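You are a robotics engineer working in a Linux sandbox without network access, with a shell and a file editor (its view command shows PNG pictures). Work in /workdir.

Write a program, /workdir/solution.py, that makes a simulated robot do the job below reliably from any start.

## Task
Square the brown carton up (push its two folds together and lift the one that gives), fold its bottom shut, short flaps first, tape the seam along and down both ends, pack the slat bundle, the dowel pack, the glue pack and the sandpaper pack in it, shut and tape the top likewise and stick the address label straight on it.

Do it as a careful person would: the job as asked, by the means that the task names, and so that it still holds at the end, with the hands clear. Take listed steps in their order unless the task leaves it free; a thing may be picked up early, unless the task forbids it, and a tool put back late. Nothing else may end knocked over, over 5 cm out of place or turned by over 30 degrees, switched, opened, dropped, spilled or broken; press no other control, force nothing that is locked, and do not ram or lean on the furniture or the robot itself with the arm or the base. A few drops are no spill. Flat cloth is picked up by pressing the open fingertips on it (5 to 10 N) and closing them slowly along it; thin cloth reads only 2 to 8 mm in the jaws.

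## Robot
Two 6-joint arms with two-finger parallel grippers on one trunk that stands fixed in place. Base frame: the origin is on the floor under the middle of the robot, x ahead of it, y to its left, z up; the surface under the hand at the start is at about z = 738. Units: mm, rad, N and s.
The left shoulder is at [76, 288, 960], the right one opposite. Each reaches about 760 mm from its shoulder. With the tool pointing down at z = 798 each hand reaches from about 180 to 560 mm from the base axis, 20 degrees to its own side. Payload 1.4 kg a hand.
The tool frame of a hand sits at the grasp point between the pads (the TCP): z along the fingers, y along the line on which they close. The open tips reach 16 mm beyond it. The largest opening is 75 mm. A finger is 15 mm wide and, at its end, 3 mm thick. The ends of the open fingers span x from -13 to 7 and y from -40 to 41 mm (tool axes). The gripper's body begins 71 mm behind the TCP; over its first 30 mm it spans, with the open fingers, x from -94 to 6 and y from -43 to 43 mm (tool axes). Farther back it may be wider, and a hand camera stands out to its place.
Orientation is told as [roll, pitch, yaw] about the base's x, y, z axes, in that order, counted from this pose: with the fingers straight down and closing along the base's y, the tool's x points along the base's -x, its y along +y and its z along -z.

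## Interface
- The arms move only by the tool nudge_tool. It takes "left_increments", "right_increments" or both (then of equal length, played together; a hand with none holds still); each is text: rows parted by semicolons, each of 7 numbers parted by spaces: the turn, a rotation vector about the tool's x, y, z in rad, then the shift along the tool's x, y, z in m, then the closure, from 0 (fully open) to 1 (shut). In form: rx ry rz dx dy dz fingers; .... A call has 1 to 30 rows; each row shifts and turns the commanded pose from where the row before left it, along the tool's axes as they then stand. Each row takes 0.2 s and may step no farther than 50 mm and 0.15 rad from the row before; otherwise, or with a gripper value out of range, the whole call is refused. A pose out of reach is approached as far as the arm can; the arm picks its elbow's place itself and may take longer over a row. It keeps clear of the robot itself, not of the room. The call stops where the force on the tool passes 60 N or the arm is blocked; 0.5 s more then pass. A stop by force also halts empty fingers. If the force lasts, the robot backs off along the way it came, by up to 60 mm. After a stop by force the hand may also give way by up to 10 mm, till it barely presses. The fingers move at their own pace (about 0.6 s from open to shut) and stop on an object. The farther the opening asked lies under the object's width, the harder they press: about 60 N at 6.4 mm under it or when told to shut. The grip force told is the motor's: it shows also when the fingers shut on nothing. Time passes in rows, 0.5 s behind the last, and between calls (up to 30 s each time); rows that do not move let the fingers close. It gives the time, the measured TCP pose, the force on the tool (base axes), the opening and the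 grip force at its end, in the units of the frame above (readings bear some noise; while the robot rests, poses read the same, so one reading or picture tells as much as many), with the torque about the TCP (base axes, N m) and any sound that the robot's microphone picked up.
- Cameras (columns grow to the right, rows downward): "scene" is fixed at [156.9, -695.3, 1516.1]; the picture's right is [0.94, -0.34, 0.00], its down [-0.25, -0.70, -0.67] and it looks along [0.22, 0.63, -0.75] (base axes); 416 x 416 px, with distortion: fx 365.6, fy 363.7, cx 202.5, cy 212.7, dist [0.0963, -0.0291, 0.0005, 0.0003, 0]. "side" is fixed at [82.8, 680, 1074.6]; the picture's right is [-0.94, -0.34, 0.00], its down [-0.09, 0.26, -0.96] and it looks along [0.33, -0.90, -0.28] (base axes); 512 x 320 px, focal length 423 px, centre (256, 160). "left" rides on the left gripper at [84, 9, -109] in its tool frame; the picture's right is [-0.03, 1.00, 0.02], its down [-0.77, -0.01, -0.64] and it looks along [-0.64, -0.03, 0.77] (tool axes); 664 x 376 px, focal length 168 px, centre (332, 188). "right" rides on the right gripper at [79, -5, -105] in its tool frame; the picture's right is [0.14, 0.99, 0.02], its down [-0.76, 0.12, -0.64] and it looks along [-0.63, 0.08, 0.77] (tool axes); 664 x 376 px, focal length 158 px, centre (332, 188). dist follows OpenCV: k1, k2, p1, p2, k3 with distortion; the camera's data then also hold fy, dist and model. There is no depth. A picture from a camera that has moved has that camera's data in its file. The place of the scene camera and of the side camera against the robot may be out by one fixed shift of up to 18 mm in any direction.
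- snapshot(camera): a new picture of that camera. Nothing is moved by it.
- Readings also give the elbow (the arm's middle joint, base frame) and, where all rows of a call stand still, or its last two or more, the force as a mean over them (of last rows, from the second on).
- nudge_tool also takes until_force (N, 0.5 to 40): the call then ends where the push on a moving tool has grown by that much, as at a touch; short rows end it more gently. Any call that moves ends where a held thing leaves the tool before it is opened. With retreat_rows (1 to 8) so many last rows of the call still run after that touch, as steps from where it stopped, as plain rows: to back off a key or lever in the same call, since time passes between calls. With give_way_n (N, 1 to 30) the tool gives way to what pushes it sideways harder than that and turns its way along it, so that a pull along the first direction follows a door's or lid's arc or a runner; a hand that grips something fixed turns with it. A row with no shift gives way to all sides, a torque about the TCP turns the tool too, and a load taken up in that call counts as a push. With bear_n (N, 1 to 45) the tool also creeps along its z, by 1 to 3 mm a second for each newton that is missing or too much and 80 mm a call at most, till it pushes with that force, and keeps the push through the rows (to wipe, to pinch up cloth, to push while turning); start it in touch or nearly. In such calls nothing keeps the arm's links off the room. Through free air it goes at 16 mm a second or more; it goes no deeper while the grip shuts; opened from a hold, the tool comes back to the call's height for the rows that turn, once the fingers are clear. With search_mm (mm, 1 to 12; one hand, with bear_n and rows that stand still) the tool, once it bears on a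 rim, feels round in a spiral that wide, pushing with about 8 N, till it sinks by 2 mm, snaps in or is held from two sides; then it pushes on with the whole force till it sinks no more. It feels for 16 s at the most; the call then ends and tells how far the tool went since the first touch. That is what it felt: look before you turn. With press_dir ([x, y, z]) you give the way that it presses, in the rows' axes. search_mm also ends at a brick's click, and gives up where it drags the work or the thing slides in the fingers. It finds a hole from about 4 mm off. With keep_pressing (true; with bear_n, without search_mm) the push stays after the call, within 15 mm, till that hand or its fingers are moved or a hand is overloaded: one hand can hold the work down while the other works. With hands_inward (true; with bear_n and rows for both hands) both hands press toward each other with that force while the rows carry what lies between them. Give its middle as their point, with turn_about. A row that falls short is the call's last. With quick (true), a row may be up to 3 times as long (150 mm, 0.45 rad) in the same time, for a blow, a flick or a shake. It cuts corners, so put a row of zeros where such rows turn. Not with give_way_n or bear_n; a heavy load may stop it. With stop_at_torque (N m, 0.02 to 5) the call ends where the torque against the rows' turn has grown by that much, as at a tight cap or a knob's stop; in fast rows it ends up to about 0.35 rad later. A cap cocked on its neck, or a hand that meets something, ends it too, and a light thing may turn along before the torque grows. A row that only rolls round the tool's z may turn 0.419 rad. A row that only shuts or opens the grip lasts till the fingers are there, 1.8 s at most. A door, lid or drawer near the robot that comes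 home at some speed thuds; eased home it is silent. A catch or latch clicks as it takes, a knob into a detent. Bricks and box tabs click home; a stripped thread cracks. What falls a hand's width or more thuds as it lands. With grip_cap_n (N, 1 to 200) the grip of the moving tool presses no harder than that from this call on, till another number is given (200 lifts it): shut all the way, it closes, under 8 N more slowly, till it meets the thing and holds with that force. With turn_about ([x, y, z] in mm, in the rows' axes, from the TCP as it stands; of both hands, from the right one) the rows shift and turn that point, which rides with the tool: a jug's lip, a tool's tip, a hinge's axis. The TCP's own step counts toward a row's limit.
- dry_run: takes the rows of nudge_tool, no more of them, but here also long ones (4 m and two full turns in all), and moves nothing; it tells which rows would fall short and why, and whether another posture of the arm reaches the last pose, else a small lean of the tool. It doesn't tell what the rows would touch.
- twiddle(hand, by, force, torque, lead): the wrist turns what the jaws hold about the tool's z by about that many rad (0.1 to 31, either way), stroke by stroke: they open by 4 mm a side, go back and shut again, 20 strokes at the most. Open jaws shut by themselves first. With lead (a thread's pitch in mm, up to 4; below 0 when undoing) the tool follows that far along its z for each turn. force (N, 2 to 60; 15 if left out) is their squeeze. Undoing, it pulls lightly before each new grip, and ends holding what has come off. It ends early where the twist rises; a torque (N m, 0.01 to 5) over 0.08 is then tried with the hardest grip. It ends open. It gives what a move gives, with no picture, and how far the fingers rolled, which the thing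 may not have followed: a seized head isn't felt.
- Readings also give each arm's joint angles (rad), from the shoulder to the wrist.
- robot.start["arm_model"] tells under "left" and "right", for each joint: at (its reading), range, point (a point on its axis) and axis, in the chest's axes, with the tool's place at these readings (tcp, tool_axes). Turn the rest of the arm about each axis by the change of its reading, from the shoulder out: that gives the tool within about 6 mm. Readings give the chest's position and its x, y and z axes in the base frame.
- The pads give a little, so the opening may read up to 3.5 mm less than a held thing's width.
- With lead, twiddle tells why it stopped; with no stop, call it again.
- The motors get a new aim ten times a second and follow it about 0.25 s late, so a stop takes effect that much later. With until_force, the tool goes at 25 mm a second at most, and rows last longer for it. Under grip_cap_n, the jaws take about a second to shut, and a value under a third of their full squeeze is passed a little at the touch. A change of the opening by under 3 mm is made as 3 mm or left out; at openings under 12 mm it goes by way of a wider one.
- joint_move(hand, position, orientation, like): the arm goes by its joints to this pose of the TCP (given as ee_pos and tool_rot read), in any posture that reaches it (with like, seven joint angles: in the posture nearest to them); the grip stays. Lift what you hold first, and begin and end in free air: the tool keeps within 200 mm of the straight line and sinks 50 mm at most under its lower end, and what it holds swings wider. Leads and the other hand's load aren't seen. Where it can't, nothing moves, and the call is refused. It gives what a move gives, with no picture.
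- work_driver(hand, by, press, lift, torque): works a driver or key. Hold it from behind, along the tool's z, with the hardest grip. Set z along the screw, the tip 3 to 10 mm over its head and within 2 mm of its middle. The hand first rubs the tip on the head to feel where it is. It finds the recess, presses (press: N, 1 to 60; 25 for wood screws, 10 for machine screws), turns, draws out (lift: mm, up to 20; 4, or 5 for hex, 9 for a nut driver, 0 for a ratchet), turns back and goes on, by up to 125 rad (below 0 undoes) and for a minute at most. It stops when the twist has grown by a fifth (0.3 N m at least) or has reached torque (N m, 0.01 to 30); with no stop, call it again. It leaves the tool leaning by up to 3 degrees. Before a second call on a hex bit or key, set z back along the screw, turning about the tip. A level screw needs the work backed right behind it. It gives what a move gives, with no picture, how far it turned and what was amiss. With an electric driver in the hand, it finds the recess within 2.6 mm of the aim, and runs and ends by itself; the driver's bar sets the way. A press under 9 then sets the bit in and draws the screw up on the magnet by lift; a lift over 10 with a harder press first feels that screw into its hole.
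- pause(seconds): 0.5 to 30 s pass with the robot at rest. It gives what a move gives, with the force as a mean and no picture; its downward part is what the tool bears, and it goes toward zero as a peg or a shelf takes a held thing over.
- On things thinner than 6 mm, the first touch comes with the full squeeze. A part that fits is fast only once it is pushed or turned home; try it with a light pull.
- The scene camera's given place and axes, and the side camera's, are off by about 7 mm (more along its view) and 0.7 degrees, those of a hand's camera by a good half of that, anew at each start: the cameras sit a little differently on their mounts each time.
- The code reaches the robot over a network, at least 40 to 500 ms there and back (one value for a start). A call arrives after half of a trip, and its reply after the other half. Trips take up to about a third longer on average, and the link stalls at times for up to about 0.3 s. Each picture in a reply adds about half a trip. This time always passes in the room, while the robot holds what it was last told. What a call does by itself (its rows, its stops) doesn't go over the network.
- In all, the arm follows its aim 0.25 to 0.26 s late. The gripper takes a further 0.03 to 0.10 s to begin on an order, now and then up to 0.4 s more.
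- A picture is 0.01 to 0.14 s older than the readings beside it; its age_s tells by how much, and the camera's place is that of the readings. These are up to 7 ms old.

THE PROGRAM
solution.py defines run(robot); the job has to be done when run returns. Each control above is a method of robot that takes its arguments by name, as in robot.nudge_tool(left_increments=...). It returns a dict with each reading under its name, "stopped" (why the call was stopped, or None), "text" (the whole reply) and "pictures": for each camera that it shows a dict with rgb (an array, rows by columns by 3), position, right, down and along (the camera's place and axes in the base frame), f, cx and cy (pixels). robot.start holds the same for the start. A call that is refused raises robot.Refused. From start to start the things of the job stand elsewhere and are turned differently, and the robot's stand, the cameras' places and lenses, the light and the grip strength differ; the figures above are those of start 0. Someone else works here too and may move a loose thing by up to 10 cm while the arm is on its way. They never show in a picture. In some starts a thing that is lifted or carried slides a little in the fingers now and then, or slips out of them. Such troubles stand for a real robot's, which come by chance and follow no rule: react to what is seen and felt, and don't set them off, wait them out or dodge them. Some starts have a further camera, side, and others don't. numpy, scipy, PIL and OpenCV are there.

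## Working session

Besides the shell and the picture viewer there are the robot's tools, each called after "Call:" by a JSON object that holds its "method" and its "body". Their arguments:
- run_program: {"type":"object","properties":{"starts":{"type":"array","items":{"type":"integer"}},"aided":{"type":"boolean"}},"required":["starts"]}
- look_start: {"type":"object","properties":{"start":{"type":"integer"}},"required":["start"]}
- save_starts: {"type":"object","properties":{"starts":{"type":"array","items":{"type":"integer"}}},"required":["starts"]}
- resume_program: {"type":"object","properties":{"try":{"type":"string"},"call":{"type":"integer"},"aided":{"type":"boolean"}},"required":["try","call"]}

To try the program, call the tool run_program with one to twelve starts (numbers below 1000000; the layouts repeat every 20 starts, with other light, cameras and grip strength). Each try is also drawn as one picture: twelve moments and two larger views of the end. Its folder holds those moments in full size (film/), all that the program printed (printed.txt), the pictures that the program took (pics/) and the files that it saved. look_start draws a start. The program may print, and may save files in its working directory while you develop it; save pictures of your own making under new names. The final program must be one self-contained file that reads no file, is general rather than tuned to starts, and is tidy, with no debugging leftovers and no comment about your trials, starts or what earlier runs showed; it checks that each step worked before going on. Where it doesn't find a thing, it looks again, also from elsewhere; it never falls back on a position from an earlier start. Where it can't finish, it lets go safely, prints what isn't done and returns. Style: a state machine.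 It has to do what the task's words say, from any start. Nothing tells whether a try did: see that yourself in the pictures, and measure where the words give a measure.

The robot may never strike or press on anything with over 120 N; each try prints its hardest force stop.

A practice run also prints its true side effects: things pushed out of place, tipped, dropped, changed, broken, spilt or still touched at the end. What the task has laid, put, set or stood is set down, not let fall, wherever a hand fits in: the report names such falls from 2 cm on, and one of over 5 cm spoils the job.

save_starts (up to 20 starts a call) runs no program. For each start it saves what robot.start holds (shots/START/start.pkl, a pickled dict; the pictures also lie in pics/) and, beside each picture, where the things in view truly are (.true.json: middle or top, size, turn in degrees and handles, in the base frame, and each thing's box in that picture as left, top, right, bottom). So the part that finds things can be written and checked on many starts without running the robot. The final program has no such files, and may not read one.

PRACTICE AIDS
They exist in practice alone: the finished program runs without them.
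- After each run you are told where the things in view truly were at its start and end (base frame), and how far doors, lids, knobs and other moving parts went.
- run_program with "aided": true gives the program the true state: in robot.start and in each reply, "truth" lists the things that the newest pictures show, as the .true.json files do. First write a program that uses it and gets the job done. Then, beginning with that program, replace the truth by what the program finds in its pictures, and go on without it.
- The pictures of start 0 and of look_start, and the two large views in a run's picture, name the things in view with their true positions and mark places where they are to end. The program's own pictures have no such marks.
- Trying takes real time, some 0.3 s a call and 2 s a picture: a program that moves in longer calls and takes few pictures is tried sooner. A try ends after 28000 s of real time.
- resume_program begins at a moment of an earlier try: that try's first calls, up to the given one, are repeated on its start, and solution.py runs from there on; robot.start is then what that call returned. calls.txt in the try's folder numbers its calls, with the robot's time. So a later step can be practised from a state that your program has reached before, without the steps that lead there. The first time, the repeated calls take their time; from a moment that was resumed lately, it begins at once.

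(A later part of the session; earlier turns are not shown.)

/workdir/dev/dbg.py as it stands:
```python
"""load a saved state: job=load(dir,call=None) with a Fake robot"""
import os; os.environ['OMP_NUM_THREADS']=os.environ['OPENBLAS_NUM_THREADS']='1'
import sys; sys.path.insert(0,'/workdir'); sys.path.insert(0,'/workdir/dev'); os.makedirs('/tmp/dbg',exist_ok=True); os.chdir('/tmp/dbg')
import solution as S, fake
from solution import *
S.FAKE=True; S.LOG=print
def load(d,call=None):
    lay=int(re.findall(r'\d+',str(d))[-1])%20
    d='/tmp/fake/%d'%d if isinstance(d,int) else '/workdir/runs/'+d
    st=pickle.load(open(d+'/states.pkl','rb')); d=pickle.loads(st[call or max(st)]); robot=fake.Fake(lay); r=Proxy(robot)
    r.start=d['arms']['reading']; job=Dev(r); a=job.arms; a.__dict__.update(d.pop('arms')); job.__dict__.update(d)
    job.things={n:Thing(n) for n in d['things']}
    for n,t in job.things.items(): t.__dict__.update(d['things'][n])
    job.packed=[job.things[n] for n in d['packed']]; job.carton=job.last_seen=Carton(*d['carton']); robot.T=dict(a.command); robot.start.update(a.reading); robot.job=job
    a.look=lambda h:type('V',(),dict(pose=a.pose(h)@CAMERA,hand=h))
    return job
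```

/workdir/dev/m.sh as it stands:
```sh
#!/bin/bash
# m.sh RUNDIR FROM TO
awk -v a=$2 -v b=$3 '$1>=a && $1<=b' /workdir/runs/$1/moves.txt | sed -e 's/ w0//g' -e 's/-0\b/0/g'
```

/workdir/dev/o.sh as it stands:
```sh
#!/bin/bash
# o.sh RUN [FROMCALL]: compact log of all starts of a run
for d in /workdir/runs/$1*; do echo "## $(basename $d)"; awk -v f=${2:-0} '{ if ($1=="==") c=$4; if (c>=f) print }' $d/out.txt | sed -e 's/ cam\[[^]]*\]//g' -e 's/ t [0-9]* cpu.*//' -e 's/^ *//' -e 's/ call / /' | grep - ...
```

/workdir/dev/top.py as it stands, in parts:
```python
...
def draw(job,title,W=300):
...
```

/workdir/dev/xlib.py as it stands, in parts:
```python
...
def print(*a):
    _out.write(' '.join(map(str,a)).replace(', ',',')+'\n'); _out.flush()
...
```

```bash
cd /workdir/runs/083_start142; sed -n 193,256p out.txt | cut -c1-220; cat printed.txt | head -20; cd /workdir/dev; cat hook.py | sed -n 1,159p
```

```text
== pack call 486 t 1093 cpu 112
   486 plan pack the slat bundle 45 l az0 tilt15 cam[-10 -0 -3]
   489 see slat  1 True (360 482 y0) d1 err [-2 3 0] fit 0.58/0.50
   495 glance C(371 -8 y-67 p0 s-1|3 -5 1 0) q0.57
== pack call 500 t 1127 cpu 112
   500 plan pack the sandpaper pack 45 l az-60 tilt15 cam[-5 8 -3]
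   503 see sandp 1 True (538 459 y120) d3 err [-1 4 -0] fit 0.73/0.90
   509 glance C(369 -11 y-68 p0 s-2|4 -5 0 0) q0.67
== pack call 514 t 1156 cpu 113
   514 plan pack the glue pack 46 l az100 tilt15 cam[2 -10 -3]
   >> 516 heard: thud
   517 see glue  1 True (480 380 y100) d1 err [1 2 -0] fit 0.84/0.86
   524 glance C(369 -10 y-68 p0 s-2|2 -5 2 -0) q0.68
== pack call 529 t 1192 cpu 114
   529 plan pack the dowel pack 46 l az-81 tilt15 cam[-2 10 -3]
   532 see dowel 1 True (561 241 y100) d6 err [0 4 -0] fit 0.76/0.87
   538 glance C(369 -11 y-68 p0 s-2|4 -5 0 -0) q0.65
   547 inspect C(370 -10 y-68 p0 s-1|2 -6 0 -1) q0.55
== pack call 547 t 1223 cpu 117
== fold_short call 547 t 1223 cpu 117
   548 plan crease a flap 27 r az24 tilt30 cam[-8 -3 -5]
   552 glance C(367 -9 y-68 p0 s-1|1 -6 3 2) q0.71
   564 inspect C(369 -7 y-68 p0 s-1|0 -6 25 1) q0.72
== stand_up call 564 t 1262 cpu 120
== pack call 564 t 1262 cpu 120
== fold_short call 564 t 1262 cpu 120
   564 plan crease a flap 27 r az22 tilt30 cam[-8 -3 -5]
   568 glance C(369 -8 y-68 p0 s-1|0 -6 25 0) q0.73
   580 inspect C(365 -5 y-67 p0 s-1|25 -5 25 1) q0.74
== stand_up call 580 t 1289 cpu 122
== pack call 580 t 1289 cpu 122
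== fold_short call 580 t 1289 cpu 122
   580 plan fold the flaps 27 l az-115 tilt50 cam[-0 -7 7] r az77 tilt30 cam[3 -8 -4]
   586 glance C(364 -6 y-67 p0 s-1|25 -7 25 -3) q0.89
     push 42 F2.0 -> 35 r62 slid 3
     push 52 F3.8 -> 47 r61 slid 3
     push 64 F5.4 -> 60 r61 slid 3
     push 77 F6.6 -> 75 r60 slid 3
     push 92 F7.8 -> 92 r59 slid 3
     push 102 F8.6 -> 110 r58 slid 3
   599 inspect C(364 -8 y-67 p0 s-1|66 -6 25 -1) q0.77
== stand_up call 599 t 1326 cpu 124
== pack call 599 t 1326 cpu 124
== fold_short call 599 t 1326 cpu 124
   599 plan fold the flaps 27 l az-26 tilt30 cam[-5 8 -4] r az95 tilt40 cam[-10 -1 -0]
   604 glance C(366 -8 y-67 p0 s-1|66 -6 24 -0) q0.84
     push 42 F2.0 -> 36 r62 slid 0
     push 53 F3.6 -> 47 r61 slid 0
     push 64 F5.3 -> 59 r61 slid 0
     push 76 F6.9 -> 72 r61 slid 0
     push 89 F8.2 -> 91 r60 slid 0
     push 102 F8.8 -> 110 r53 slid 0
   617 inspect C(366 -5 y-67 p0 s-1|65 -6 71 -1) q0.80
== stand_up call 617 t 1367 cpu 127
== pack call 617 t 1367 cpu 127
== fold_short call 617 t 1367 cpu 127
== fold_long call 617 t 1367 cpu 127
   617 plan crease a flap 25 l az-66 tilt60 cam[-2 5 -9] r az113 tilt47 cam[-3 6 7]
   623 glance C(365 -5 y-67 p0 s-1|66 -5 70 -1) q0.80
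   637 inspect C(368 -6 y-67 p0 s-1|86 -5 81 23) q0.78
== fold_long call 637 t 1410 cpu 129
   637 plan crease a flap 17 l az-70 tilt60 cam[-3 4 -9]
   641 glance C(370 -5 y-67 p0 s-1|87 -5 81 23) q0.72
   653 inspect C(378 -5 y-66 p0 s-0|83 21 83 19) q0.73

# ================= development harness
import re, pickle, time, traceback, sys, os
np.set_printoptions(precision=0, suppress=True, linewidth=200, floatmode='fixed', formatter={'float':lambda v:'%.0f'%v})
_out=open('out.txt','w')
def LOG(*a): _out.write(' '.join(map(str,a))+'\n'); _out.flush()
def show(c): return 'C(%.0f %.0f y%.0f p%.0f s%.0f|%.0f %.0f %.0f %.0f)'%(c.x,c.y,*np.degrees(c[3:10]))
def xyy(T): return '(%.0f %.0f y%.0f)'%(T[0,3],T[1,3],np.degrees(yaw_of(T)))
def dsc(R): z=R[:3,2]; return 'az%.0f tilt%.0f cam%s'%(np.degrees(math.atan2(z[1],z[0])),np.degrees(math.acos(np.clip(-z[2],-1,1))),R[:3,0]*10)
class Proxy:
    def __init__(s,r): s.r=r; s.n=0; s.start=r.start; s.Refused=r.Refused; s.truth={}; s.fresh={}; s.t=0
    def take(s,r):
        s.n+=1; s.t=r.get('time',s.t); return r
    def snapshot(s,**k):
        r=s.take(s.r.snapshot(**k)); t={t['name'].replace('brown carton ',''):t for t in r.get('truth') or []}; s.truth.update(t); s.fresh.update(t); return r
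    def nudge_tool(s,**k):
        r=s.take(s.r.nudge_tool(**k)); s.fresh={}
        extra=[l for l in r['text'].split('\n') if l and not l.startswith(('stops so','time','left_','right_','chest')) and 'joints allow' not in l]
        if extra: LOG('   >>',s.n,*[e[:150] for e in extra])
        return r
    def pause(s,**k): s.fresh={}; return s.take(s.r.pause(**k))
def true_carton(t,prior,top):
    A=[];B=[]; a=[v for v in (t.get('left wall',{}).get('now'),t.get('right wall',{}).get('now'),180-t['back wall']['now'] if 'back wall' in t else None) if v is not None]
    if not a: return None
    s,c=math.sin(rad(a[0])),math.cos(rad(a[0])); W=dict(front=(87*s,87*c,50.5),back=(-87*s,-87*c,50.5),left=(0,122,46.5),right=(0,-122,46.5))
    for n,(px,py,h) in W.items():
        for e,sg in(('top',1),('bottom',-1)):
            k='%s %s flap'%(n,e)
            if k in t: A.append([px,py,sg*h]); B.append(t[k]['pivot'])
        k=n+' wall' if n!='front' else 'brown carton'
        if k in t: A.append([px,py,0]); B.append(t[k]['centre'])
    A=np.array(A,float);B=np.array(B,float)
    if len(A)<3 or np.linalg.svd(A-A.mean(0))[1][1]<20: return None
    R=Rotation.align_vectors(B-B.mean(0),A-A.mean(0))[0].as_matrix(); p=B.mean(0)-R@A.mean(0)
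    RP[0]=frame(p,R); top=top and R[2,2]>-.7; z=R[:,2]*(1 if top else -1); x=R[:,1]; lying=abs(z[2])<.7
    x=x*np.sign(np.cross(z,x)[2] if lying else x[:2]@(math.cos(prior.yaw),math.sin(prior.yaw))); M=np.column_stack([x,np.cross(z,x),z]).T@R
    b=M@(*W['back'][:2],0); fl=list(prior[6:10]); miss=[]
    for n,w in W.items():
        d=M@(*w[:2],0); side=(0 if d[0]>0 else 2) if n in('left','right') else (1 if d[1]>0 else 3); k='%s %s flap'%(n,'top' if top else 'bottom')
        if k in t: fl[side]=rad(t[k]['now'])
        else: miss.append(side)
    tilt=np.degrees(max(abs(x[2]),abs(z[2]) if lying else math.acos(np.clip(z[2],-1,1))))
    other=[round(v['now']) for k,v in t.items() if ('bottom' if top else 'top')+' flap' in k and abs(v['now']-90*top)>6]
    return Carton(p[0],p[1],prior.floor,math.atan2(x[1],x[0]),SQUARE*lying,math.atan(b[0]/b[1]),*fl,SQUARE*top),miss,('TILT %.0f '%tilt if tilt>4 else '')+('other %s'%other if other else '')
class Dev(Job):
    looks=[]
    def truth(s):
        r=s.arms.robot; return true_carton(r.fresh,s.carton,bool(s.carton.other_flaps))
    def see_carton(s,views,*a,**k):
        r=s.arms.robot; who=sys._getframe(1).f_code.co_name; prior=s.carton
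        if FAKE: return True
        t=s.truth()
        if t is None and r.truth: r.snapshot(camera='scene'); t=s.truth()
        if SAVE: Dev.looks.append(dict(call=r.n,who=who,state=s.state,prior=tuple(prior),truth=t and tuple(t[0]),miss=t and t[1],note=t and t[2],views=[dict(v.__dict__,image=cv2.imencode('.png',np.uint8(np.exp(v.image)-7.5))[1],free=np.packbits(v.free)) for v in views]))
        if TRUE_CARTON:
            ok=t is not None
            if ok: s.carton=t[0]
            LOG('  ',r.n,who,show(s.carton),*(t[1:] if ok else ['NONE']))
        else:
            ok=Job.see_carton(s,views,*a,**k); bad=False
            if t:
                d=np.array(s.carton)-t[0]; d[3]=wrap(d[3],math.pi); d[[6+i for i in t[1]]]=0
                if max(t[0].flap1,t[0].flap3)>.3: d[[6,8]]=0
                bad=np.hypot(*d[:2])>9 or np.abs(d[3:6]).max()>.07 or np.abs(d[6:10]).max()>.2 and s.state!='tape' or 'TILT' in t[2]
            LOG('  ',r.n,who,show(s.carton),NOTE.pop(),*([] if ok else ['!! FAILED']),*(['!! true',show(t[0]),t[2]] if bad else []))
        return ok
    def see_thing(s,thing,views,reach):
        if FAKE: return True
        b=thing.pose; ok=Job.see_thing(s,thing,views,reach); t=s.arms.robot.fresh.get({'tape gun':'red tape gun','label':'address label'}.get(thing.name,thing.name))
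        if SAVE: Dev.looks.append(dict(call=s.arms.robot.n,who='thing',name=thing.name,prior=b,half=thing.half,truth=t,views=[dict(v.__dict__,image=cv2.imencode('.png',np.uint8(np.exp(v.image)-7.5))[1],free=np.packbits(v.free)) for v in views]))
        LOG('  ',s.arms.robot.n,'see',thing.name[:5],len(views),ok,xyy(thing.pose),'d%.0f'%apart(b,thing.pose),*(['err',np.r_[thing.pose[:2,3]-t['centre'][:2],np.degrees(wrap(yaw_of(thing.pose)-rad(t['yaw']),SQUARE))]] if t else []),NOTE.pop()); NOTE.clear(); return ok
    def see_label(s,views,near): return near if FAKE else Job.see_label(s,views,near)
    def plan(s,options,scenes,purpose):
        t=time.process_time(); ways=Job.plan(s,options,scenes,purpose)
        LOG('  ',s.arms.robot.n,'plan',purpose,'%.0f'%LAST[0],*['%s %s'%(h[0],dsc(options[h].poses[w,1])) for h,w in ways.items()]); return ways
    def choose_places(s):
        f=FAKE and '/tmp/fake/%d/places.pkl'%s.arms.robot.r.layout
        if f and os.path.exists(f): s.places=pickle.load(open(f,'rb')); return s.clear_space
        r=Job.choose_places(s)
        if f: pickle.dump(s.places,open(f,'wb'))
        return r
    def take_stock(s,views):
        if not FAKE:
            try: Job.take_stock(s,views)
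            finally: Dev.looks.append(dict(call=s.arms.robot.n,who='survey',truth=dict(s.arms.robot.truth),floor=s.floor,table=s.table,views=[dict(v.__dict__,image=cv2.imencode('.png',np.uint8(np.exp(v.image)-7.5))[1],free=np.packbits(v.free)) for v in views]))
            T=s.arms.robot.truth; LOG('   found',*['%s %.0f/%.2f'%(n[:4],np.linalg.norm(t.pose[:2,3]-T[k]['centre'][:2]),t.clarity) for n,t in s.things.items() for k in [{'tape gun':'red tape gun','label':'address label'}.get(n,n)] if k in T],'floor err %.1f'%(s.floor+11.5-T['slat bundle']['centre'][2]) if T else ''); return
        F=pickle.load(open('/workdir/dev/found.pkl','rb')); N=s.arms.robot.r.layout; s.table,th=F[N%20]; s.floor=s.table[2,3]+50; rng=np.random.default_rng(N)
        D=np.eye(4) if N<20 else placed(*rng.uniform(-4,4,2),0) if N<1000 else placed(400+rng.uniform(-25,25),rng.uniform(-40,40),0,rad(rng.uniform(-8,8)))@placed(-400,0,0); s.table=D@s.table
        for n,(p,h) in th.items():
            k=s.things[n]=Thing(n); k.pose,k.half=D@p,h
            if N>=20 and n in PACKS[1:]: k.half=vec(*KINDS[n][0])*rng.uniform(.95,1.07); k.pose[2,3]=s.floor+k.half[2]
        s.carton=s.last_seen=Carton(0,0,s.floor,0,SQUARE,rad(88)).moved(s.things.pop('flat carton').pose)
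def why(hand,T,boxes,opening=0,carried=NO_BALLS,other=None):
    q,m=joints_for(hand,T); b=arm_balls(hand,q,opening,carried); g=np.array([gap_to_box(b,*x)[0] for x in boxes]); i,j=np.unravel_index(g.argmin(),g.shape)
    LOG('     why',hand,T[:3,3],dsc(T),'q',np.round(q,2).tolist(),'m %.2f self %.0f box %d ball %d gap %.0f'%(m,gap_to_self(hand,b)[0],i,j-len(carried),g.min()),'' if other is None else 'other %.0f'%gap_between(b,other)[0])
_moves=open('moves.txt','w'); _play=Arms.play; FLOOR=[0]
def play(s,tracks,**k):
    try: _play(s,tracks,**k)
    finally: _moves.write('%d '%s.robot.n+' | '.join('%s %s e%s F%s w%.0f'%(h[0],s.tip(h)-FLOOR[0]*EZ,s.tip(h)-apply(s.aimed[h],TIP),vec(*s.reading[h+'_force']),s.width(h)) for h in HANDS if h in tracks or np.linalg.norm(s.reading[h+'_force'])>4)+'\n'); _moves.flush()
Arms.play=play
_route=Arms.route
def route(s,h,g,b,alone=False):
    p=_route(s,h,g,b,alone)
    if not p:
        for T in (s.aimed[h],g): why(h,T,b,s.width(h),s.carried[h],s.balls(OTHER[h]))
    return p
Arms.route=route
NOTE=[]; RP=[0]; LAST=[0]; _choose=choose
def choose(*a):
    r=_choose(*a); LAST[0]=r[0]; return r
def dump(job):
    d=dict(job.__dict__); d['arms']={k:v for k,v in job.arms.__dict__.items() if k not in('robot','look')}; d['things']={n:t.__dict__ for n,t in job.things.items()}; d['packed']=[t.name for t in job.packed]; d['carton']=job.carton and tuple(job.carton); d['held']={}; d['views']=[]; d['lost']=[]; d['last_seen']=d['interrupted']=None
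    return pickle.dumps(d)
def PEEK(job,*cams):
    if FAKE: return
    r=job.arms.robot
    for c in cams or ('scene',):
        try: r.snapshot(camera=c)
        except r.Refused: r.snapshot(camera='scene')
    t=job.truth(); LOG('     peek',r.n,*(['axis %.0f'%np.degrees(math.acos(np.clip(-RP[0][2,2],-1,1)))] if t else []),*([show(t[0]),t[2]] if t else []),*[job.arms.tip(h)-(0,0,job.floor) for h in HANDS],*([{k:v for k,v in r.fresh.get('address label',{}).items() if k not in('name','box','size')}] if 'label' in job.state else []))
def pack_views(views): return [dict(v.__dict__,image=cv2.imencode('.png',np.uint8(np.exp(v.image)-7.5))[1],free=np.packbits(v.free)) for v in views]
def TRUE_LABEL(job,near,views):
    r=job.arms.robot; t=r.fresh.get('address label'); Dev.looks.append(dict(call=r.n,who='label',near=near,truth=t,views=pack_views(views)))
    return t and 'true %s tilt %d'%(xyy(inverse(near)@placed(*t['centre'],yaw_of(near)+wrap(rad(t['yaw']+90)-yaw_of(near),math.pi))),t['tilt'])
def TROUBLE(job,n,e):
    LOG('TROUBLE',job.arms.robot.n,n,e,'%.0f'%LAST[0],'>'.join(f.name for f in traceback.extract_tb(e.__traceback__)[2:]))
    if job.carton and not isinstance(e,Moved): PEEK(job)
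def run(robot):
    global FAKE
    FAKE=type(robot).__name__=='Fake'; r=Proxy(robot); states={}; Dev.looks=[]
    if RESUME:
        d=pickle.loads(pickle.load(open(RESUME[0]+'/states.pkl','rb'))[RESUME[1]]); r.start=d['arms']['reading']; job=Dev(r); a=job.arms; a.__dict__.update(d.pop('arms')); job.__dict__.update(d); r.n=RESUME[1]
        job.things={n:Thing(n) for n in d['things']}
        for n,t in job.things.items(): t.__dict__.update(d['things'][n])
        job.packed=[job.things[n] for n in d['packed']]; job.carton=job.last_seen=Carton(*d['carton']); job.setbacks.clear(); job.visits.clear(); state=getattr(job,RESUME[2] or job.state)
        if FAKE: robot.T=dict(a.command); robot.start.update(a.reading)
        gun=job.things['tape gun']
        if gun.home is None: gun.home=d.get('gun_home')
        if RESUME[3:]:
            r.n=RESUME[3]; a.reading=robot.start; a.command['right']=a.read_pose('right'); a.rests['right']=1; a.opening={'right':0,'left':75.}
            if np.linalg.norm((a.command['left']-a.read_pose('left'))[:3,3])>15: a.command['left']=a.read_pose('left'); a.rests['left']=1
            a.aimed={h:a.pose(h) for h in HANDS}; job.held={'right':(gun,TAPING_GRIP)}; job.interrupted=job.tape; state=job.recover
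    else: job=Dev(r); state=job.survey
    if FAKE: robot.job=job; job.arms.look=lambda h:type('V',(),dict(pose=job.arms.pose(h)@CAMERA,hand=h,project=lambda p:p,colours=lambda p:p,shows=lambda p:p[...,0]<0))
    try:
        while state:
            FLOOR[0]=job.floor; n=job.state=state.__name__
            if n!='recover': states.setdefault(r.n,dump(job))
            LOG('==',n,'call',r.n,'t %.0f cpu %.0f'%(r.t,time.process_time()))
            if n==STOP[0] and job.strips>=STOP[1] or max(job.setbacks.values(),default=0)>=TROUBLES or job.visits[n]>(30 if n in("stand_up","recover") else 15): LOG('STOP',n); break
            state=job.advance(state)
            if FAKE and os.environ.get('PACKS') and state==job.fold_short:
                job.carton=job.carton._replace(other_flaps=SQUARE,shear=0.); state=None if job.packed else job.pack
            if n=='choose_places': LOG('   floor %.1f'%job.floor,show(job.carton),*[k+xyy(T) for k,T in job.places.items()])
        else: LOG('DONE')
    except Exception: LOG('CRASH',traceback.format_exc()[-900:])
    pickle.dump(states,open('states.pkl','wb'))
    if SAVE and not FAKE: pickle.dump(Dev.looks,open('looks.pkl','wb'))
RESUME=None; STOP=('',0); TROUBLES=3; TRUE_CARTON=False; SAVE=True
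```

```bash
cd /workdir/dev; ./m.sh 083_start142 486 530; sed -n '505,516p' /workdir/runs/083_start142/calls.txt | cut -c1-150; cat arms.py
```

```text
487 l [418 106 236] e[-1 0 4] F[0 0 0] w71
488 l [388 484 70] e[0 2 7] F[0 0 0] w71
490 l [390 485 15] e[1 2 8] F[-1 0 1] w71
491 l [390 483 14] e[1 1 6] F[-1 0 0] w44
492 l [385 482 64] e[-4 -1 -1] F[-1 1 -1] w44
493 l [356 -50 249] e[0 2 -1] F[-1 2 -1] w44
496 l [356 -50 249] e[0 1 -1] F[0 0 -1] w44
497 l [353 -48 24] e[0 0 7] F[0 -1 1] w44
498 l [353 -48 24] e[0 0 7] F[0 0 1] w44
499 l [354 -49 24] e[1 -1 8] F[-1 0 1] w59
500 l [355 -50 250] e[-1 1 0] F[1 -2 2] w59
501 l [355 -50 250] e[-1 1 0] F[0 0 0] w75
502 l [542 449 68] e[-2 -1 5] F[-2 0 1] w75
504 l [544 452 18] e[2 0 11] F[1 1 0] w75
505 l [544 451 16] e[1 0 8] F[1 0 1] w50
506 l [540 450 64] e[-3 -2 -3] F[0 -1 -1] w50
507 l [407 -31 241] e[0 0 2] F[1 -1 0] w50
510 l [405 -33 238] e[0 1 0] F[1 0 0] w50
511 l [411 -27 28] e[1 1 9] F[0 0 2] w50
512 l [411 -27 28] e[1 1 9] F[-1 0 1] w50
513 l [411 -28 28] e[1 0 9] F[0 0 -1] w64
514 l [402 -33 236] e[-3 1 -3] F[1 -2 0] w64
515 l [401 -32 235] e[-4 1 -3] F[-1 1 0] w67
516 l [480 386 77] e[3 -3 9] F[0 0 0] w67
518 l [481 388 23] e[3 -2 10] F[1 0 1] w67
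519 l [478 388 19] e[0 -1 7] F[0 0 0] w38
520 l [476 387 72] e[-2 -1 1] F[0 0 -2] w38
521 l [365 -44 246] e[11 9 4] F[1 -1 0] w38
522 l [354 -51 244] e[1 2 2] F[0 0 -1] w38
525 l [354 -51 244] e[1 1 1] F[0 0 0] w38
526 l [351 -50 54] e[0 0 9] F[0 -1 0] w38
527 l [351 -50 54] e[0 0 9] F[0 0 -2] w38
528 l [351 -50 52] e[0 0 7] F[0 0 1] w52
529 l [353 -52 244] e[0 0 2] F[1 -1 1] w52
530 l [353 -51 244] e[0 1 2] F[1 0 0] w73
505 1138.2 s nudge_tool
506 1140.0 s nudge_tool
507 1144.7 s nudge_tool
508 1145.0 s snapshot
509 1145.5 s snapshot
510 1146.7 s nudge_tool
511 1150.9 s nudge_tool
512 1152.3 s nudge_tool
513 1153.5 s nudge_tool
514 1156.5 s nudge_tool
515 1157.8 s nudge_tool
516 1164.6 s nudge_tool


# ---------------------------------------------------------------- moving the arms
TIP = vec(-3, 0, 16)                    # the end of the shut fingers, in tool axes
CAMERA = frame((82, 0, -107), aim((-0.64, 0, 0.77), EY))
WIDEST = 75.0


class Trouble(Exception):
    """A step didn't work."""


class Moved(Trouble):
    """A thing isn't where it was when the step was planned."""


class Arms:
    """Both arms. Poses are true ones: the errors of the motors' readings are taken out here."""

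    def __init__(self, robot):
        self.robot, self.reading = robot, robot.start
        self.errors = {h: 0 * ERROR_SPREAD for h in HANDS}
        self.opening = {h: WIDEST for h in HANDS}
        self.carried = {h: NO_BALLS for h in HANDS}
        self.weight = {h: (0.0, TIP) for h in HANDS}
        self.command = {h: self.read_pose(h) for h in HANDS}
        self.aimed = {h: self.pose(h) for h in HANDS}
        self.rests = {h: math.inf for h in HANDS}

    def read_pose(self, hand):
        return frame(self.reading[hand + "_ee_pos"], Rotation.from_euler("xyz", self.reading[hand + "_tool_rot"]).as_matrix() @ DOWN)

    def read_joints(self, hand):
        return np.delete(self.reading[hand + "_joint angles"], 2)

    def joints(self, hand):
        q = self.read_joints(hand)
        strain = np.clip(q - joints_for(hand, self.command[hand])[0], -0.5, 0.5)
        return q + sag(q) + self.errors[hand][:6] + JOINT_FLEX * JOINT_STIFFNESS * strain

    def pose(self, hand):
        return shifted(tool_pose(hand, self.joints(hand)), self.errors[hand][12:])

    def tip(self, hand):
        return apply(self.pose(hand), TIP)

    def width(self, hand):
        return self.reading[hand + "_gripper_width"]

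    def force(self, hand):
        return vec(*self.reading[hand + "_force"])

    def balls(self, hand):
        return arm_balls(hand, self.joints(hand), self.width(hand), self.carried[hand]) + (*self.errors[hand][12:], 0)

    def motor_pose(self, hand, T):
        """What the motors are told so that the loaded arm comes to a true pose."""
        q = joints_for(hand, shifted(T, -self.errors[hand][12:]))[0]
        weight, centre = self.weight[hand]
        if weight:
            q = q + jacobian(hand, q, centre)[2] * weight * (1 / JOINT_STIFFNESS + JOINT_FLEX)
        return tool_pose(hand, within_limits(hand, q - sag(q) - self.errors[hand][:6]))

    def move(self, paths, step=30.0, rows=1):
        """Moves the hands together through their poses, by at most step mm in a row."""
        paths = {h: np.reshape(path, (-1, 4, 4)) for h, path in paths.items()}
        tracks = {h: [self.command[h]] for h in paths}
        for i in range(max(map(len, paths.values()))):
            legs = {h: (tracks[h][-1], self.motor_pose(h, path[min(i, len(path) - 1)])) for h, path in paths.items()}
            changes = [inverse(A) @ B for A, B in legs.values()]
            n = math.ceil(max([rows] + [np.linalg.norm(D[:3, 3]) / step for D in changes]
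                              + [np.linalg.norm(to_rotvec(D[:3, :3])) / 0.13 for D in changes]))
            for h, (A, B) in legs.items():
                tracks[h] += [blend(A, B, (k + 1) / n) for k in range(n)]
        self.aimed.update({h: path[-1] for h, path in paths.items()})
        for first in range(0, len(tracks[h]) - 1, 30):
            self.play({h: track[first:first + 31] for h, track in tracks.items()})

    def play(self, tracks, **settings):
        rows = {}
        for h, track in tracks.items():
            changes = [inverse(A) @ B for A, B in zip(track, track[1:])]
            rows[h + "_increments"] = ";".join(" ".join(f"{v:.7f}" for v in (
                *to_rotvec(D[:3, :3]), *D[:3, 3] / 1000, 1 - self.opening[h] / WIDEST)) for D in changes)
        try:
            self.reading = self.robot.nudge_tool(**rows, **settings)
        except self.robot.Refused as refusal:
            raise Trouble(f"the move is refused: {refusal}") from refusal
        moving = any(track[0] is not track[-1] for track in tracks.values())
        stopped, short_row = self.reading["stopped"], moving and re.search(r"out of reach.*?(\d+)", self.reading["text"])
        for h, track in tracks.items():
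            self.command[h] = track[:int(short_row[1]) + 1][-1] if short_row else self.read_pose(h) if stopped else track[-1]
        if stopped or short_row:
            for h in tracks:
                self.aimed[h], self.rests[h] = self.pose(h), 1
            raise Trouble(f"the move ended early: {stopped or 'out of reach'}")

    def grip(self, hand, opening, force=200):
        if opening != self.opening[hand]:
            self.opening[hand] = opening
            self.play({hand: [self.command[hand]] * 3}, grip_cap_n=force)

    def wait(self, seconds):
        self.reading = self.robot.pause(seconds=seconds)

    def route(self, hand, goal, boxes, alone=False):
        """Poses that lead to a goal, clear of the boxes and of the other arm; None if there is no way."""
        other = self.balls(OTHER[hand])

        def gap(q):
            balls = arm_balls(hand, q, self.width(hand), self.carried[hand])
            return np.min([gap_to_self(hand, balls), gap_between(balls, other) + (1000 if alone else -10), gap_to_boxes(balls, boxes)], 0)

        ends = joints_for(hand, self.aimed[hand])[0], joints_for(hand, goal)[0]
        path = find_path(*ends, gap, 35.0) or find_path(*ends, gap, 20.0)
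        if path is None:
            return None
        way = np.r_[0, np.cumsum(np.abs(np.diff(path, axis=0) * (1.4, 1.4, 1.2, 1, 1, 1)).max(1) + 1e-9)]
        shares = np.linspace(0, way[-1], int(way[-1] / 0.085) + 2)[1:]
        return [tool_pose(hand, q) for q in np.column_stack([np.interp(shares, way, angles) for angles in np.transpose(path)])]

    def travel(self, hand, goal, boxes):
        """Goes through free air. After a move that ended early the command is in doubt, and the next places of rest tell it."""
        path = self.route(hand, goal, boxes)
        if not path:
            raise Trouble(f"the {hand} arm finds no free way")
        self.move({hand: path}, step=45)
        if self.rests[hand] < 15 and not self.weight[hand][0] and np.linalg.norm(self.force(hand)) < 4:
            self.rests[hand] += 0.7
            self.command[hand] = blend(self.command[hand], self.read_pose(hand), 1 / self.rests[hand])
            self.move({hand: goal})
        if np.linalg.norm(self.tip(hand) - apply(goal, TIP)) > 30:
            raise Trouble(f"the {hand} arm met something on its way")

    def look(self, hand):
        picture = self.robot.snapshot(camera=hand)["pictures"][hand]
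        view = View(hand, picture, self.read_pose(hand), {h: self.joints(h) - self.errors[h][:6] for h in HANDS},
                    {h: self.width(h) for h in HANDS})
        return view.place(self.errors, self.carried)
```

```bash
cd /workdir/dev; ./o.sh 083_start149 | head -70; ./m.sh 083_start149 40 140 | head -90
```

```text
## 083_start149
== survey 0
found tape 2/0.89 labe 4/1.18 dowe 1/0.89 sand 2/0.87 glue 1/0.86 slat 2/0.58 floor err 1.2
== choose_places 32
floor 737.7 C(419 -179 y-83 p90 s88|0 0 0 0) flat(380 0 y-90) work(380 -10 y-65) facing(380 -10 y-88)
>> 63 stopped in row 1 (left hand): the held thing left the tool; the commanded pose is now the measured one
TROUBLE 63 clear_space the move ended early: stopped in row 1 (left hand): the held thing left the tool; the commanded pose is now the measured one 44 <genexpr>>shift_pac
peek 64 axis 90 C(421 -179 y-84 p90 s88|0 0 0 0)  [548 178 70] [196 -247 144]
== recover 64
71 inspect C(419 -181 y-84 p90 s87|-1 1 -1 0) q0.57
== lay_out 91
91 plan push it along 29 l az0 tilt10 r az0 tilt0
107 inspect C(382 4 y-90 p90 s87|0 -1 -2 -1) q0.60
>> 116 left hand out of reach, approached as far as the arm can: row 14 (row 14: the arm would meet the robot's body; short by 4.0 mm and 0.0 rad)
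TROUBLE 116 clear_space the move ended early: out of reach 17 <genexpr>>shift_pack>carry_aside>go>travel>move>play>play
peek 117 axis 90 C(383 5 y-89 p90 s88|0 0 0 0)  [239 -312 66] [160 -607 322]
== recover 117
130 inspect C(383 6 y-89 p90 s87|0 -1 -2 0) q0.61
>> 139 left hand out of reach, approached as far as the arm can: row 1 (row 1: the arm would meet the robot's body; short by 4.0 mm and 0.0 rad)
TROUBLE 139 clear_space the move ended early: out of reach 17 <genexpr>>shift_pack>carry_aside>go>travel>move>play>play
peek 140 axis 90 C(383 5 y-89 p90 s88|0 0 0 0)  [238 -311 66] [160 -609 320]
== recover 140
152 inspect C(383 5 y-89 p90 s87|0 -1 -2 0) q0.61
>> 160 stopped in row 5 (left hand): the held thing left the tool; the commanded pose is now the measured one
TROUBLE 160 clear_space the move ended early: stopped in row 5 (left hand): the held thing left the tool; the commanded pose is now the measured one 17 <genexpr>>shift_pa
peek 161 axis 91 C(384 5 y-89 p90 s88|0 0 -2 0)  [632 -28 74] [160 -608 320]
== recover 161
170 inspect C(383 6 y-90 p90 s88|0 -1 -2 0) q0.62
>> 184 left hand out of reach, approached as far as the arm can: row 14 (row 14: the arm would meet the robot's body; short by 9.0 mm and 0.0 rad)
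TROUBLE 184 clear_space the move ended early: out of reach 17 <genexpr>>shift_pack>carry_aside>go>travel>move>play>play
peek 185 axis 89 C(383 6 y-89 p90 s88|0 0 0 0)  [239 -307 66] [163 -608 318]
== recover 185
197 inspect C(381 6 y-89 p90 s88|0 -1 -2 0) q0.61
>> 206 left hand out of reach, approached as far as the arm can: row 14 (row 14: the arm would meet the robot's body; short by 4.0 mm and 0.0 rad)
TROUBLE 206 clear_space the move ended early: out of reach 17 <genexpr>>shift_pack>carry_aside>go>travel>move>play>play
peek 207 axis 90 C(383 5 y-89 p90 s88|0 0 0 0)  [237 -310 67] [163 -607 317]
== recover 207
220 inspect C(383 6 y-89 p90 s88|0 -1 -2 0) q0.63
== give_up 220
DONE
40 l [407 437 7] e[2 -1 4] F[0 0 1] w44
41 l [407 437 7] e[2 -1 4] F[0 0 0] w44
42 l [407 438 5] e[2 0 2] F[-1 -1 1] w59
43 l [404 437 57] e[-1 -1 -4] F[0 -1 0] w59
45 l [405 437 60] e[0 -1 -1] F[0 0 0] w74
46 l [429 297 60] e[2 1 0] F[1 0 1] w74
48 l [428 295 8] e[2 0 3] F[-1 0 0] w74
49 l [427 295 6] e[1 1 1] F[-1 0 1] w55
50 l [424 294 54] e[-3 -1 -6] F[0 0 -2] w55
51 l [558 344 57] e[-1 -1 -3] F[-4 -1 0] w55
52 l [560 345 5] e[1 -1 2] F[1 0 1] w55
53 l [560 346 5] e[0 0 2] F[0 0 1] w55
54 l [561 345 5] e[2 0 2] F[0 0 0] w69
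55 l [558 345 54] e[-1 -1 -6] F[0 0 0] w69
57 l [558 345 54] e[-1 -1 -6] F[-1 -1 0] w69
58 l [549 176 68] e[0 2 -5] F[0 0 0] w69
60 l [549 176 21] e[2 1 3] F[-1 0 0] w69
61 l [548 176 19] e[1 1 1] F[0 0 1] w42
62 l [541 177 62] e[-7 2 -11] F[-1 1 0] w39
63 l [548 178 70] e[0 0 0] F[-2 0 -1]
65 l [529 198 120] e[1 -2 -2] F[2 0 0]
66 r [238 -207 143] e[0 -2 -1] F[0 -1 0]
67 l [379 54 98] e[2 0 2] F[1 0 0]
68 l [376 54 96] e[-1 -1 0] F[0 0 0]
70 r [293 -239 181] e[0 0 -2] F[0 1 2]
72 l [479 216 117] e[-3 -4 -3] F[-1 -1 0]
73 l [479 218 118] e[-2 -2 -2] F[1 -1 -1]
75 l [595 171 99] e[-1 1 1] F[-2 1 0]
76 l [596 170 99] e[0 0 1] F[0 0 0]
78 l [596 170 99] e[0 0 1] F[-2 1 0] w70
79 l [539 173 69] e[-1 -1 -4] F[2 0 0] w70
80 l [539 174 69] e[-1 0 -4] F[0 0 0] w70
82 l [542 176 22] e[2 -1 4] F[-1 0 1] w70
83 l [541 176 19] e[1 -1 2] F[1 -1 0] w42
84 l [531 176 61] e[-9 0 -13] F[2 0 -2] w42
85 l [584 437 66] e[-8 -3 -7] F[0 0 -1] w42
86 l [584 438 66] e[-8 -2 -7] F[-2 0 -2] w42
87 l [591 439 18] e[-3 -1 3] F[0 0 0] w42
88 l [590 439 18] e[-3 -1 3] F[0 0 0] w42
89 l [595 441 20] e[2 1 4] F[1 -1 0] w56
90 l [593 439 69] e[0 -1 -4] F[0 0 -1] w56
92 l [594 440 72] e[1 0 -2] F[1 0 0]
93 r [474 -405 54] e[-2 -3 3] F[-3 1 0]
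94 l [434 47 47] e[3 -1 -3] F[0 0 1]
95 l [433 47 47] e[2 -1 -3] F[2 0 0]
98 l [434 44 28] e[3 0 3] F[0 0 0] | r [477 -403 30] e[1 -5 4] F[0 0 0]
99 l [436 42 0] e[4 -2 10] F[0 0 6] | r [477 -403 -2] e[0 -5 8] F[0 0 3]
100 l [436 42 0] e[4 -2 2] F[1 0 2] | r [477 -402 -1] e[1 -4 2] F[2 0 1]
101 l [418 215 3] e[-1 23 1] F[1 2 2] | r [417 -208 2] e[-1 -31 2] F[0 -5 4]
102 l [413 225 48] e[-2 -1 -3] F[-1 -1 -1] | r [412 -230 44] e[-3 -4 -5] F[0 -1 0]
103 l [364 104 145] e[1 2 -5] F[0 1 -1]
104 l [364 104 146] e[1 1 -4] F[0 0 0]
106 r [350 -110 158] e[3 -2 -3] F[1 0 0]
108 r [160 -607 322] e[2 0 0] F[0 0 0]
109 l [364 102 148] e[1 0 -2] F[1 0 0] w75
110 l [625 -36 81] e[0 2 3] F[-3 2 0] w75
111 l [626 -36 81] e[1 1 3] F[-1 1 -1] w75
113 l [632 -30 27] e[0 -1 3] F[-2 0 0] w75
114 l [634 -31 26] e[2 -2 2] F[1 0 0] w52
115 l [622 -34 64] e[-3 3 -14] F[0 0 -2] w52
116 l [239 -312 66] e[0 0 0] F[1 -3 -1] w52
118 l [277 -273 90] e[3 4 -11] F[-1 2 -1] w52
119 r [176 -573 368] e[-1 -1 1] F[-1 1 -1]
120 l [634 -26 84] e[1 4 -1] F[1 2 0] w52
121 l [636 -25 85] e[2 6 -1] F[-4 2 0] w52
122 l [636 -29 26] e[3 1 3] F[-3 2 1] w52
123 l [636 -30 27] e[2 0 4] F[-1 1 0] w52
124 l [636 -30 27] e[3 0 5] F[0 1 1] w66
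125 l [629 -33 76] e[5 4 -2] F[3 -2 0] w66
126 l [431 103 141] e[5 -2 -1] F[1 -1 1] w66
127 l [429 105 141] e[3 -1 -1] F[0 0 -1] w66
129 r [403 -163 132] e[1 -4 3] F[1 1 0]
131 r [161 -609 320] e[2 -2 -2] F[1 0 1]
132 l [426 107 142] e[0 2 0] F[-1 1 0] w75
133 l [625 -31 79] e[2 5 2] F[-4 2 0] w75
135 l [636 -26 27] e[1 3 3] F[0 0 0] w75
136 l [638 -28 28] e[3 1 4] F[2 0 1] w52
137 l [625 -30 66] e[-3 6 -13] F[0 1 -1] w52
138 l [241 -310 66] e[7 5 -12] F[0 2 -2] w52
139 l [238 -311 66] e[0 0 0] F[-1 1 -1] w52
```

```bash
cd /workdir/dev; cat lv.py lk.py fv.py top.py | head -90
```

```text
"""lv.py RUN:CALL ...  crops of the looks at these calls"""
from lk import *
ims=[]; L={}
for a in sys.argv[1:]:
    r,c=a.split(':'); L.setdefault(r,looks(r)); l=[l for l in L[r] if l['call']==int(c)][0]; t=Carton(*(l['truth'] or l['prior']))
    for v in views(l)[-2:]: im=raw(v,400); cv2.putText(im,a[9:]+v.hand[0],(3,14),0,.45,(255,255,0),1); ims.append(im)
sheet(ims,3 if len(ims)%3==0 else 2)
"""looks loader: L=looks('051_start0'); views(l); crop(); sheet()"""
from dbg import *
import glob
def looks(run): return pickle.load(open('/workdir/runs/%s/looks.pkl'%run,'rb'))
def views(l):
    out=[]
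    for d in l['views']:
        v=View.__new__(View); v.__dict__.update(d); v.image=np.log(np.float32(cv2.imdecode(d['image'],1))+8); v.free=np.unpackbits(d['free']).reshape(v.image.shape[:2]); out.append(v)
    return out
def stack(boxes): return np.array([b[0] for b in boxes]),np.array([b[1] for b in boxes])
def crop(v,c,r,sets=(),n=330,text=''):
    c=np.asarray(c,float); eye=v.pose[:3,3]; R=aim(c-eye,EZ); g=np.linspace(-r,r,n); X,Y=np.meshgrid(g,g); px=v.project(c+X[...,None]*R[:,1]-Y[...,None]*R[:,0])
    im=np.ascontiguousarray(np.uint8(255*(np.clip(np.exp(v.colours(px))-8,0,255)/255*(.5+.5*v.shows(px))[...,None])**.8))
    for boxes,col in sets:
        poses,halves=stack(boxes)
        b,_,u=edge_points(halves,r/20); P=np.einsum('nab,nb->na',poses[b,:3,:3],halves[b]*u)+poses[b,:3,3]; P=P[first_hit(eye,P-eye,poses,halves)>.998]
        d=(P-eye)@R; d=d[d[:,2]>1]; d=d[:,:2]/d[:,2:]*np.linalg.norm(c-eye)/r*(n-1)/2
        for a,bb in d[np.abs(d).max(1)<n/2-1]: im[int(n/2-a),int(n/2+bb)]=col
    cv2.putText(im,text,(3,14),0,.45,(255,255,0),1); return im
def raw(v,w=500): return cv2.resize(np.uint8((np.exp(v.image)-7.9)*(.6+.4*v.free[...,None])),(w,w*376//664),interpolation=cv2.INTER_AREA)
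def sheet(ims,cols=4):
    ims=list(ims); ims+=[0*ims[0]]*(-len(ims)%cols); cv2.imwrite('/workdir/pics/z.png',np.vstack([np.hstack(ims[i:i+cols]) for i in range(0,len(ims),cols)])[...,::-1])
"""fv.py RUN:CALL ...: fit on the look; crops with fit (red) and truth (green)"""
from lk import *
ims=[]; L={}
for a in sys.argv[1:]:
    r,c=a.split(':'); L.setdefault(r,looks(r)); l=[l for l in L[r] if l['call']==int(c)][0]; t=Carton(*(l['truth'] or l['prior'])); vs=views(l)
    f,q=Carton(*l['prior']).fit(vs,*((30,8) if l['who']=='inspect' else (10,0)))
    print(a,np.round(np.degrees(l['prior'][5:10])),np.round(np.degrees(f[5:10])),'q%.2f'%q,'ev',np.round(CARTON_SHAPE.evidence([f,CARTON_SHAPE.settle(t,t.leeway(10),vs)],vs,3.0),1).tolist())
    for v in vs[-2:]: ims.append(crop(v,t.pose()[:3,3],230,[(f.boxes(),(255,0,0))],n=300,text=a[9:]+v.hand[0]))
sheet(ims,4)
"""top.py STATE [strips] dirs... : top views at the first start of a state -> pics/z.png"""
from dbg import *
def draw(job,title,W=300):
    k=W/1400; im=np.full((int(800*k),W,3),255,np.uint8)
    def poly(T,h,c,t=1):
        p=apply(T,np.array([(-1,-1,0),(1,-1,0),(1,1,0),(-1,1,0)])*h); cv2.polylines(im,[np.int32(np.c_[W/2-p[:,1]*k,(800-p[:,0])*k]*16)],True,c,t,cv2.LINE_AA,4)
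    poly(job.table,TABLE_HALF,(120,120,120)); poly(*TRUNK[0],(0,0,0))
    for T,h in job.work_zones() if job.places else []: poly(T,h,(200,230,200))
    col={'tape gun':(0,0,220),'slat bundle':(0,170,200),'dowel pack':(0,140,0),'glue pack':(220,60,0),'sandpaper pack':(0,110,255)}
    for n,t in job.things.items():
        for b in t.boxes()[:1 if n=='leaflet' else 9]: poly(*b,col.get(n,(160,0,160)))
    poly(*job.footprint(job.carton),(30,70,120)); cv2.putText(im,title,(2,12),0,.45,(0,0,0)); return im
def at(d,state):
    p='/tmp/fake/%d'%d if isinstance(d,int) else '/workdir/runs/'+d
    st=pickle.load(open(p+'/states.pkl','rb')); c=[k for k in sorted(st) if pickle.loads(st[k])['state']==state or state=='square' and pickle.loads(st[k])['state']=='clear_space'][-1 if state!='square' else -2:]
    return load(d,c[0] if c else None)
if __name__=='__main__':
    ds=[int(a) if a.isdigit() else a for a in sys.argv[2:]] or range(20); ims=[draw(at(d,sys.argv[1]),str(d),300 if len(ds)>4 else 500) for d in ds]; c=min(4,len(ims))
    while len(ims)%c: ims.append(ims[0]*0)
    cv2.imwrite('/workdir/pics/z.png',np.vstack([np.hstack(ims[i:i+c]) for i in range(0,len(ims),c)]))
```

```bash
cd /workdir/dev; cat body.py | sed -n 1,75p; cat > q1.py <<'E'
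from dbg import *
import top
st=pickle.load(open('/workdir/runs/083_start149/states.pkl','rb')); print(sorted(st))
ims=[]
for d,c in (('083_start149',107),('083_start123',None),('083_start154',None),('083_start154',32)):
    j=load(d,c); ims.append(top.draw(j,d,500))
cv2.imwrite('/workdir/pics/z.png',np.vstack([np.hstack(ims[:2]),np.hstack(ims[2:])]))
E
python3 q1.py
```

```text
# ---------------------------------------------------------------- the robot's shape
def _rod(a, b, r0, r1, n):
    return [[*(np.array(a) + (np.array(b) - a) * s), r0 + (r1 - r0) * s] for s in np.linspace(0, 1, n)]


# Balls (x, y, z, radius) in tool axes.
FINGER_BALLS = np.array([[-3, 0, 10, 6], [-5, 0, -4, 9], [-6, 0, -22, 12], [-28, 0, -24, 11], [-10, 0, -46, 17],
                         [-38, 0, -48, 16], [-62, 0, -56, 13]], float)
HAND_BALLS = np.array([[x, y, -86, 22] for x in (-12, -44, -76) for y in (-22, 22)]
                      + _rod((-44, 0, -115), (-44, 0, -175), 34, 38, 3)
                      + _rod((5, 0, -135), (55, 0, -128), 12, 12, 3) + [[84, 0, -114, 24]], float)
NO_BALLS = np.zeros((0, 4))
TRUNK = [(frame((45, 0, 426)), vec(122, 442, 426)), (frame((-40, 0, 1300)), vec(45, 45, 450))]


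class Solid(NamedTuple):
    """A box that not even the fingertips may touch."""
    pose: np.ndarray
    half: np.ndarray


def arm_balls(hand, q, opening, carried=NO_BALLS):
    """Balls that cover an arm, for many postures at once: (postures, balls, 4)."""
    q = np.atleast_2d(q)
    zero = np.zeros(len(q))
    out = np.stack([np.cos(q[:, 0]), np.sin(q[:, 0]), zero], 1)
    across = np.stack([-out[:, 1], out[:, 0], zero], 1)
    along = lambda lean: np.sin(lean)[:, None] * out + np.cos(lean)[:, None] * EZ
    shoulder = vec(60, -300, 960) + 20 * out
    elbow = shoulder + UPPER_ARM * along(q[:, 1])
    knee = elbow + 75 * along(q[:, 1] + q[:, 2] - 0.9)
    wrist = elbow + FOREARM * along(q[:, 1] + q[:, 2] - FOREARM_BEND)
    lean = q[:, 1:4].sum(1)
    link, x0 = along(lean), along(lean + math.pi / 2)
    c5, s5, c6, s6 = (f(q[:, j:j + 1]) for j in (4, 5) for f in (np.cos, np.sin))
    y0, z = s5 * across - c5 * link, c5 * across + s5 * link
    axes = np.stack([c6 * x0 + s6 * y0, c6 * y0 - s6 * x0, z], 1)
    finger = FINGER_BALLS + np.maximum(opening / 2 + 7 - FINGER_BALLS[:, 3:], 0) * (0, 1, 0, 0)
    local = np.vstack([carried, finger, finger * (1, -1, 1, 1), HAND_BALLS])
    places = [(wrist + WRIST_LINK * link)[:, None] + (local[:, :3] - WRIST_IN_TOOL) @ axes]
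    radii = [local[:, 3]]
    for a, b, n, r in ((wrist + WRIST_LINK * link - 70 * x0, wrist, 2, 39), (wrist, knee, 5, 36), (elbow, shoulder, 6, 42)):
        places.append(a[:, None] + (b - a)[:, None] * np.linspace(0, 1, n)[None, :, None])
        radii.append(np.full(n, float(r)))
    places = np.concatenate(places, 1) * (1, -SIDE[hand], 1)
    return np.concatenate([places, np.broadcast_to(np.concatenate(radii)[None, :, None], places.shape[:2] + (1,))], 2)


def gap_to_box(balls, pose, half):
    """Distance of each ball from a box; below 0 inside it."""
    d = np.abs(pose[:3, :3].T @ (balls[..., :3] - pose[:3, 3]).reshape(-1, 3).T) - half[:, None]
    return (np.sqrt((np.maximum(d, 0) ** 2).sum(0)) + np.minimum(d.max(0), 0)).reshape(balls.shape[:-1]) - balls[..., 3]


def gap_to_boxes(balls, boxes, plenty=80.0):
    """Least distance of the balls from the boxes, for each posture."""
    gap, lowest = np.full(len(balls), plenty), (balls[..., 2] - balls[..., 3]).min(0)
    low, high = (balls[..., :3] - balls[..., 3:]).min((0, 1)), (balls[..., :3] + balls[..., 3:]).max((0, 1))
    for pose, half in boxes:
        extent = np.abs(pose[:3, :3]) @ half + plenty
        if (low < pose[:3, 3] + extent).all() and (high > pose[:3, 3] - extent).all():
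            gap = np.minimum(gap, gap_to_box(balls[:, lowest < pose[2, 3] + extent[2]], pose, half).min(1))
    return gap


def gap_between(a, b):
    """Least distance between two sets of balls, for each posture."""
    squares = (a[..., :3] ** 2).sum(-1)[..., None] + (b[..., :3] ** 2).sum(-1)[:, None] - 2 * a[..., :3] @ b[..., :3].swapaxes(1, 2)
    return ((np.sqrt(np.abs(squares)) - b[:, None, :, 3]).min(2) - a[..., 3]).min(1)


def gap_to_self(hand, balls):
    """Least distance of an arm from the trunk, and of its hand from its own upper arm."""
[0, 32, 44, 56, 77, 91, 107, 130, 152, 174, 197, 220]
```

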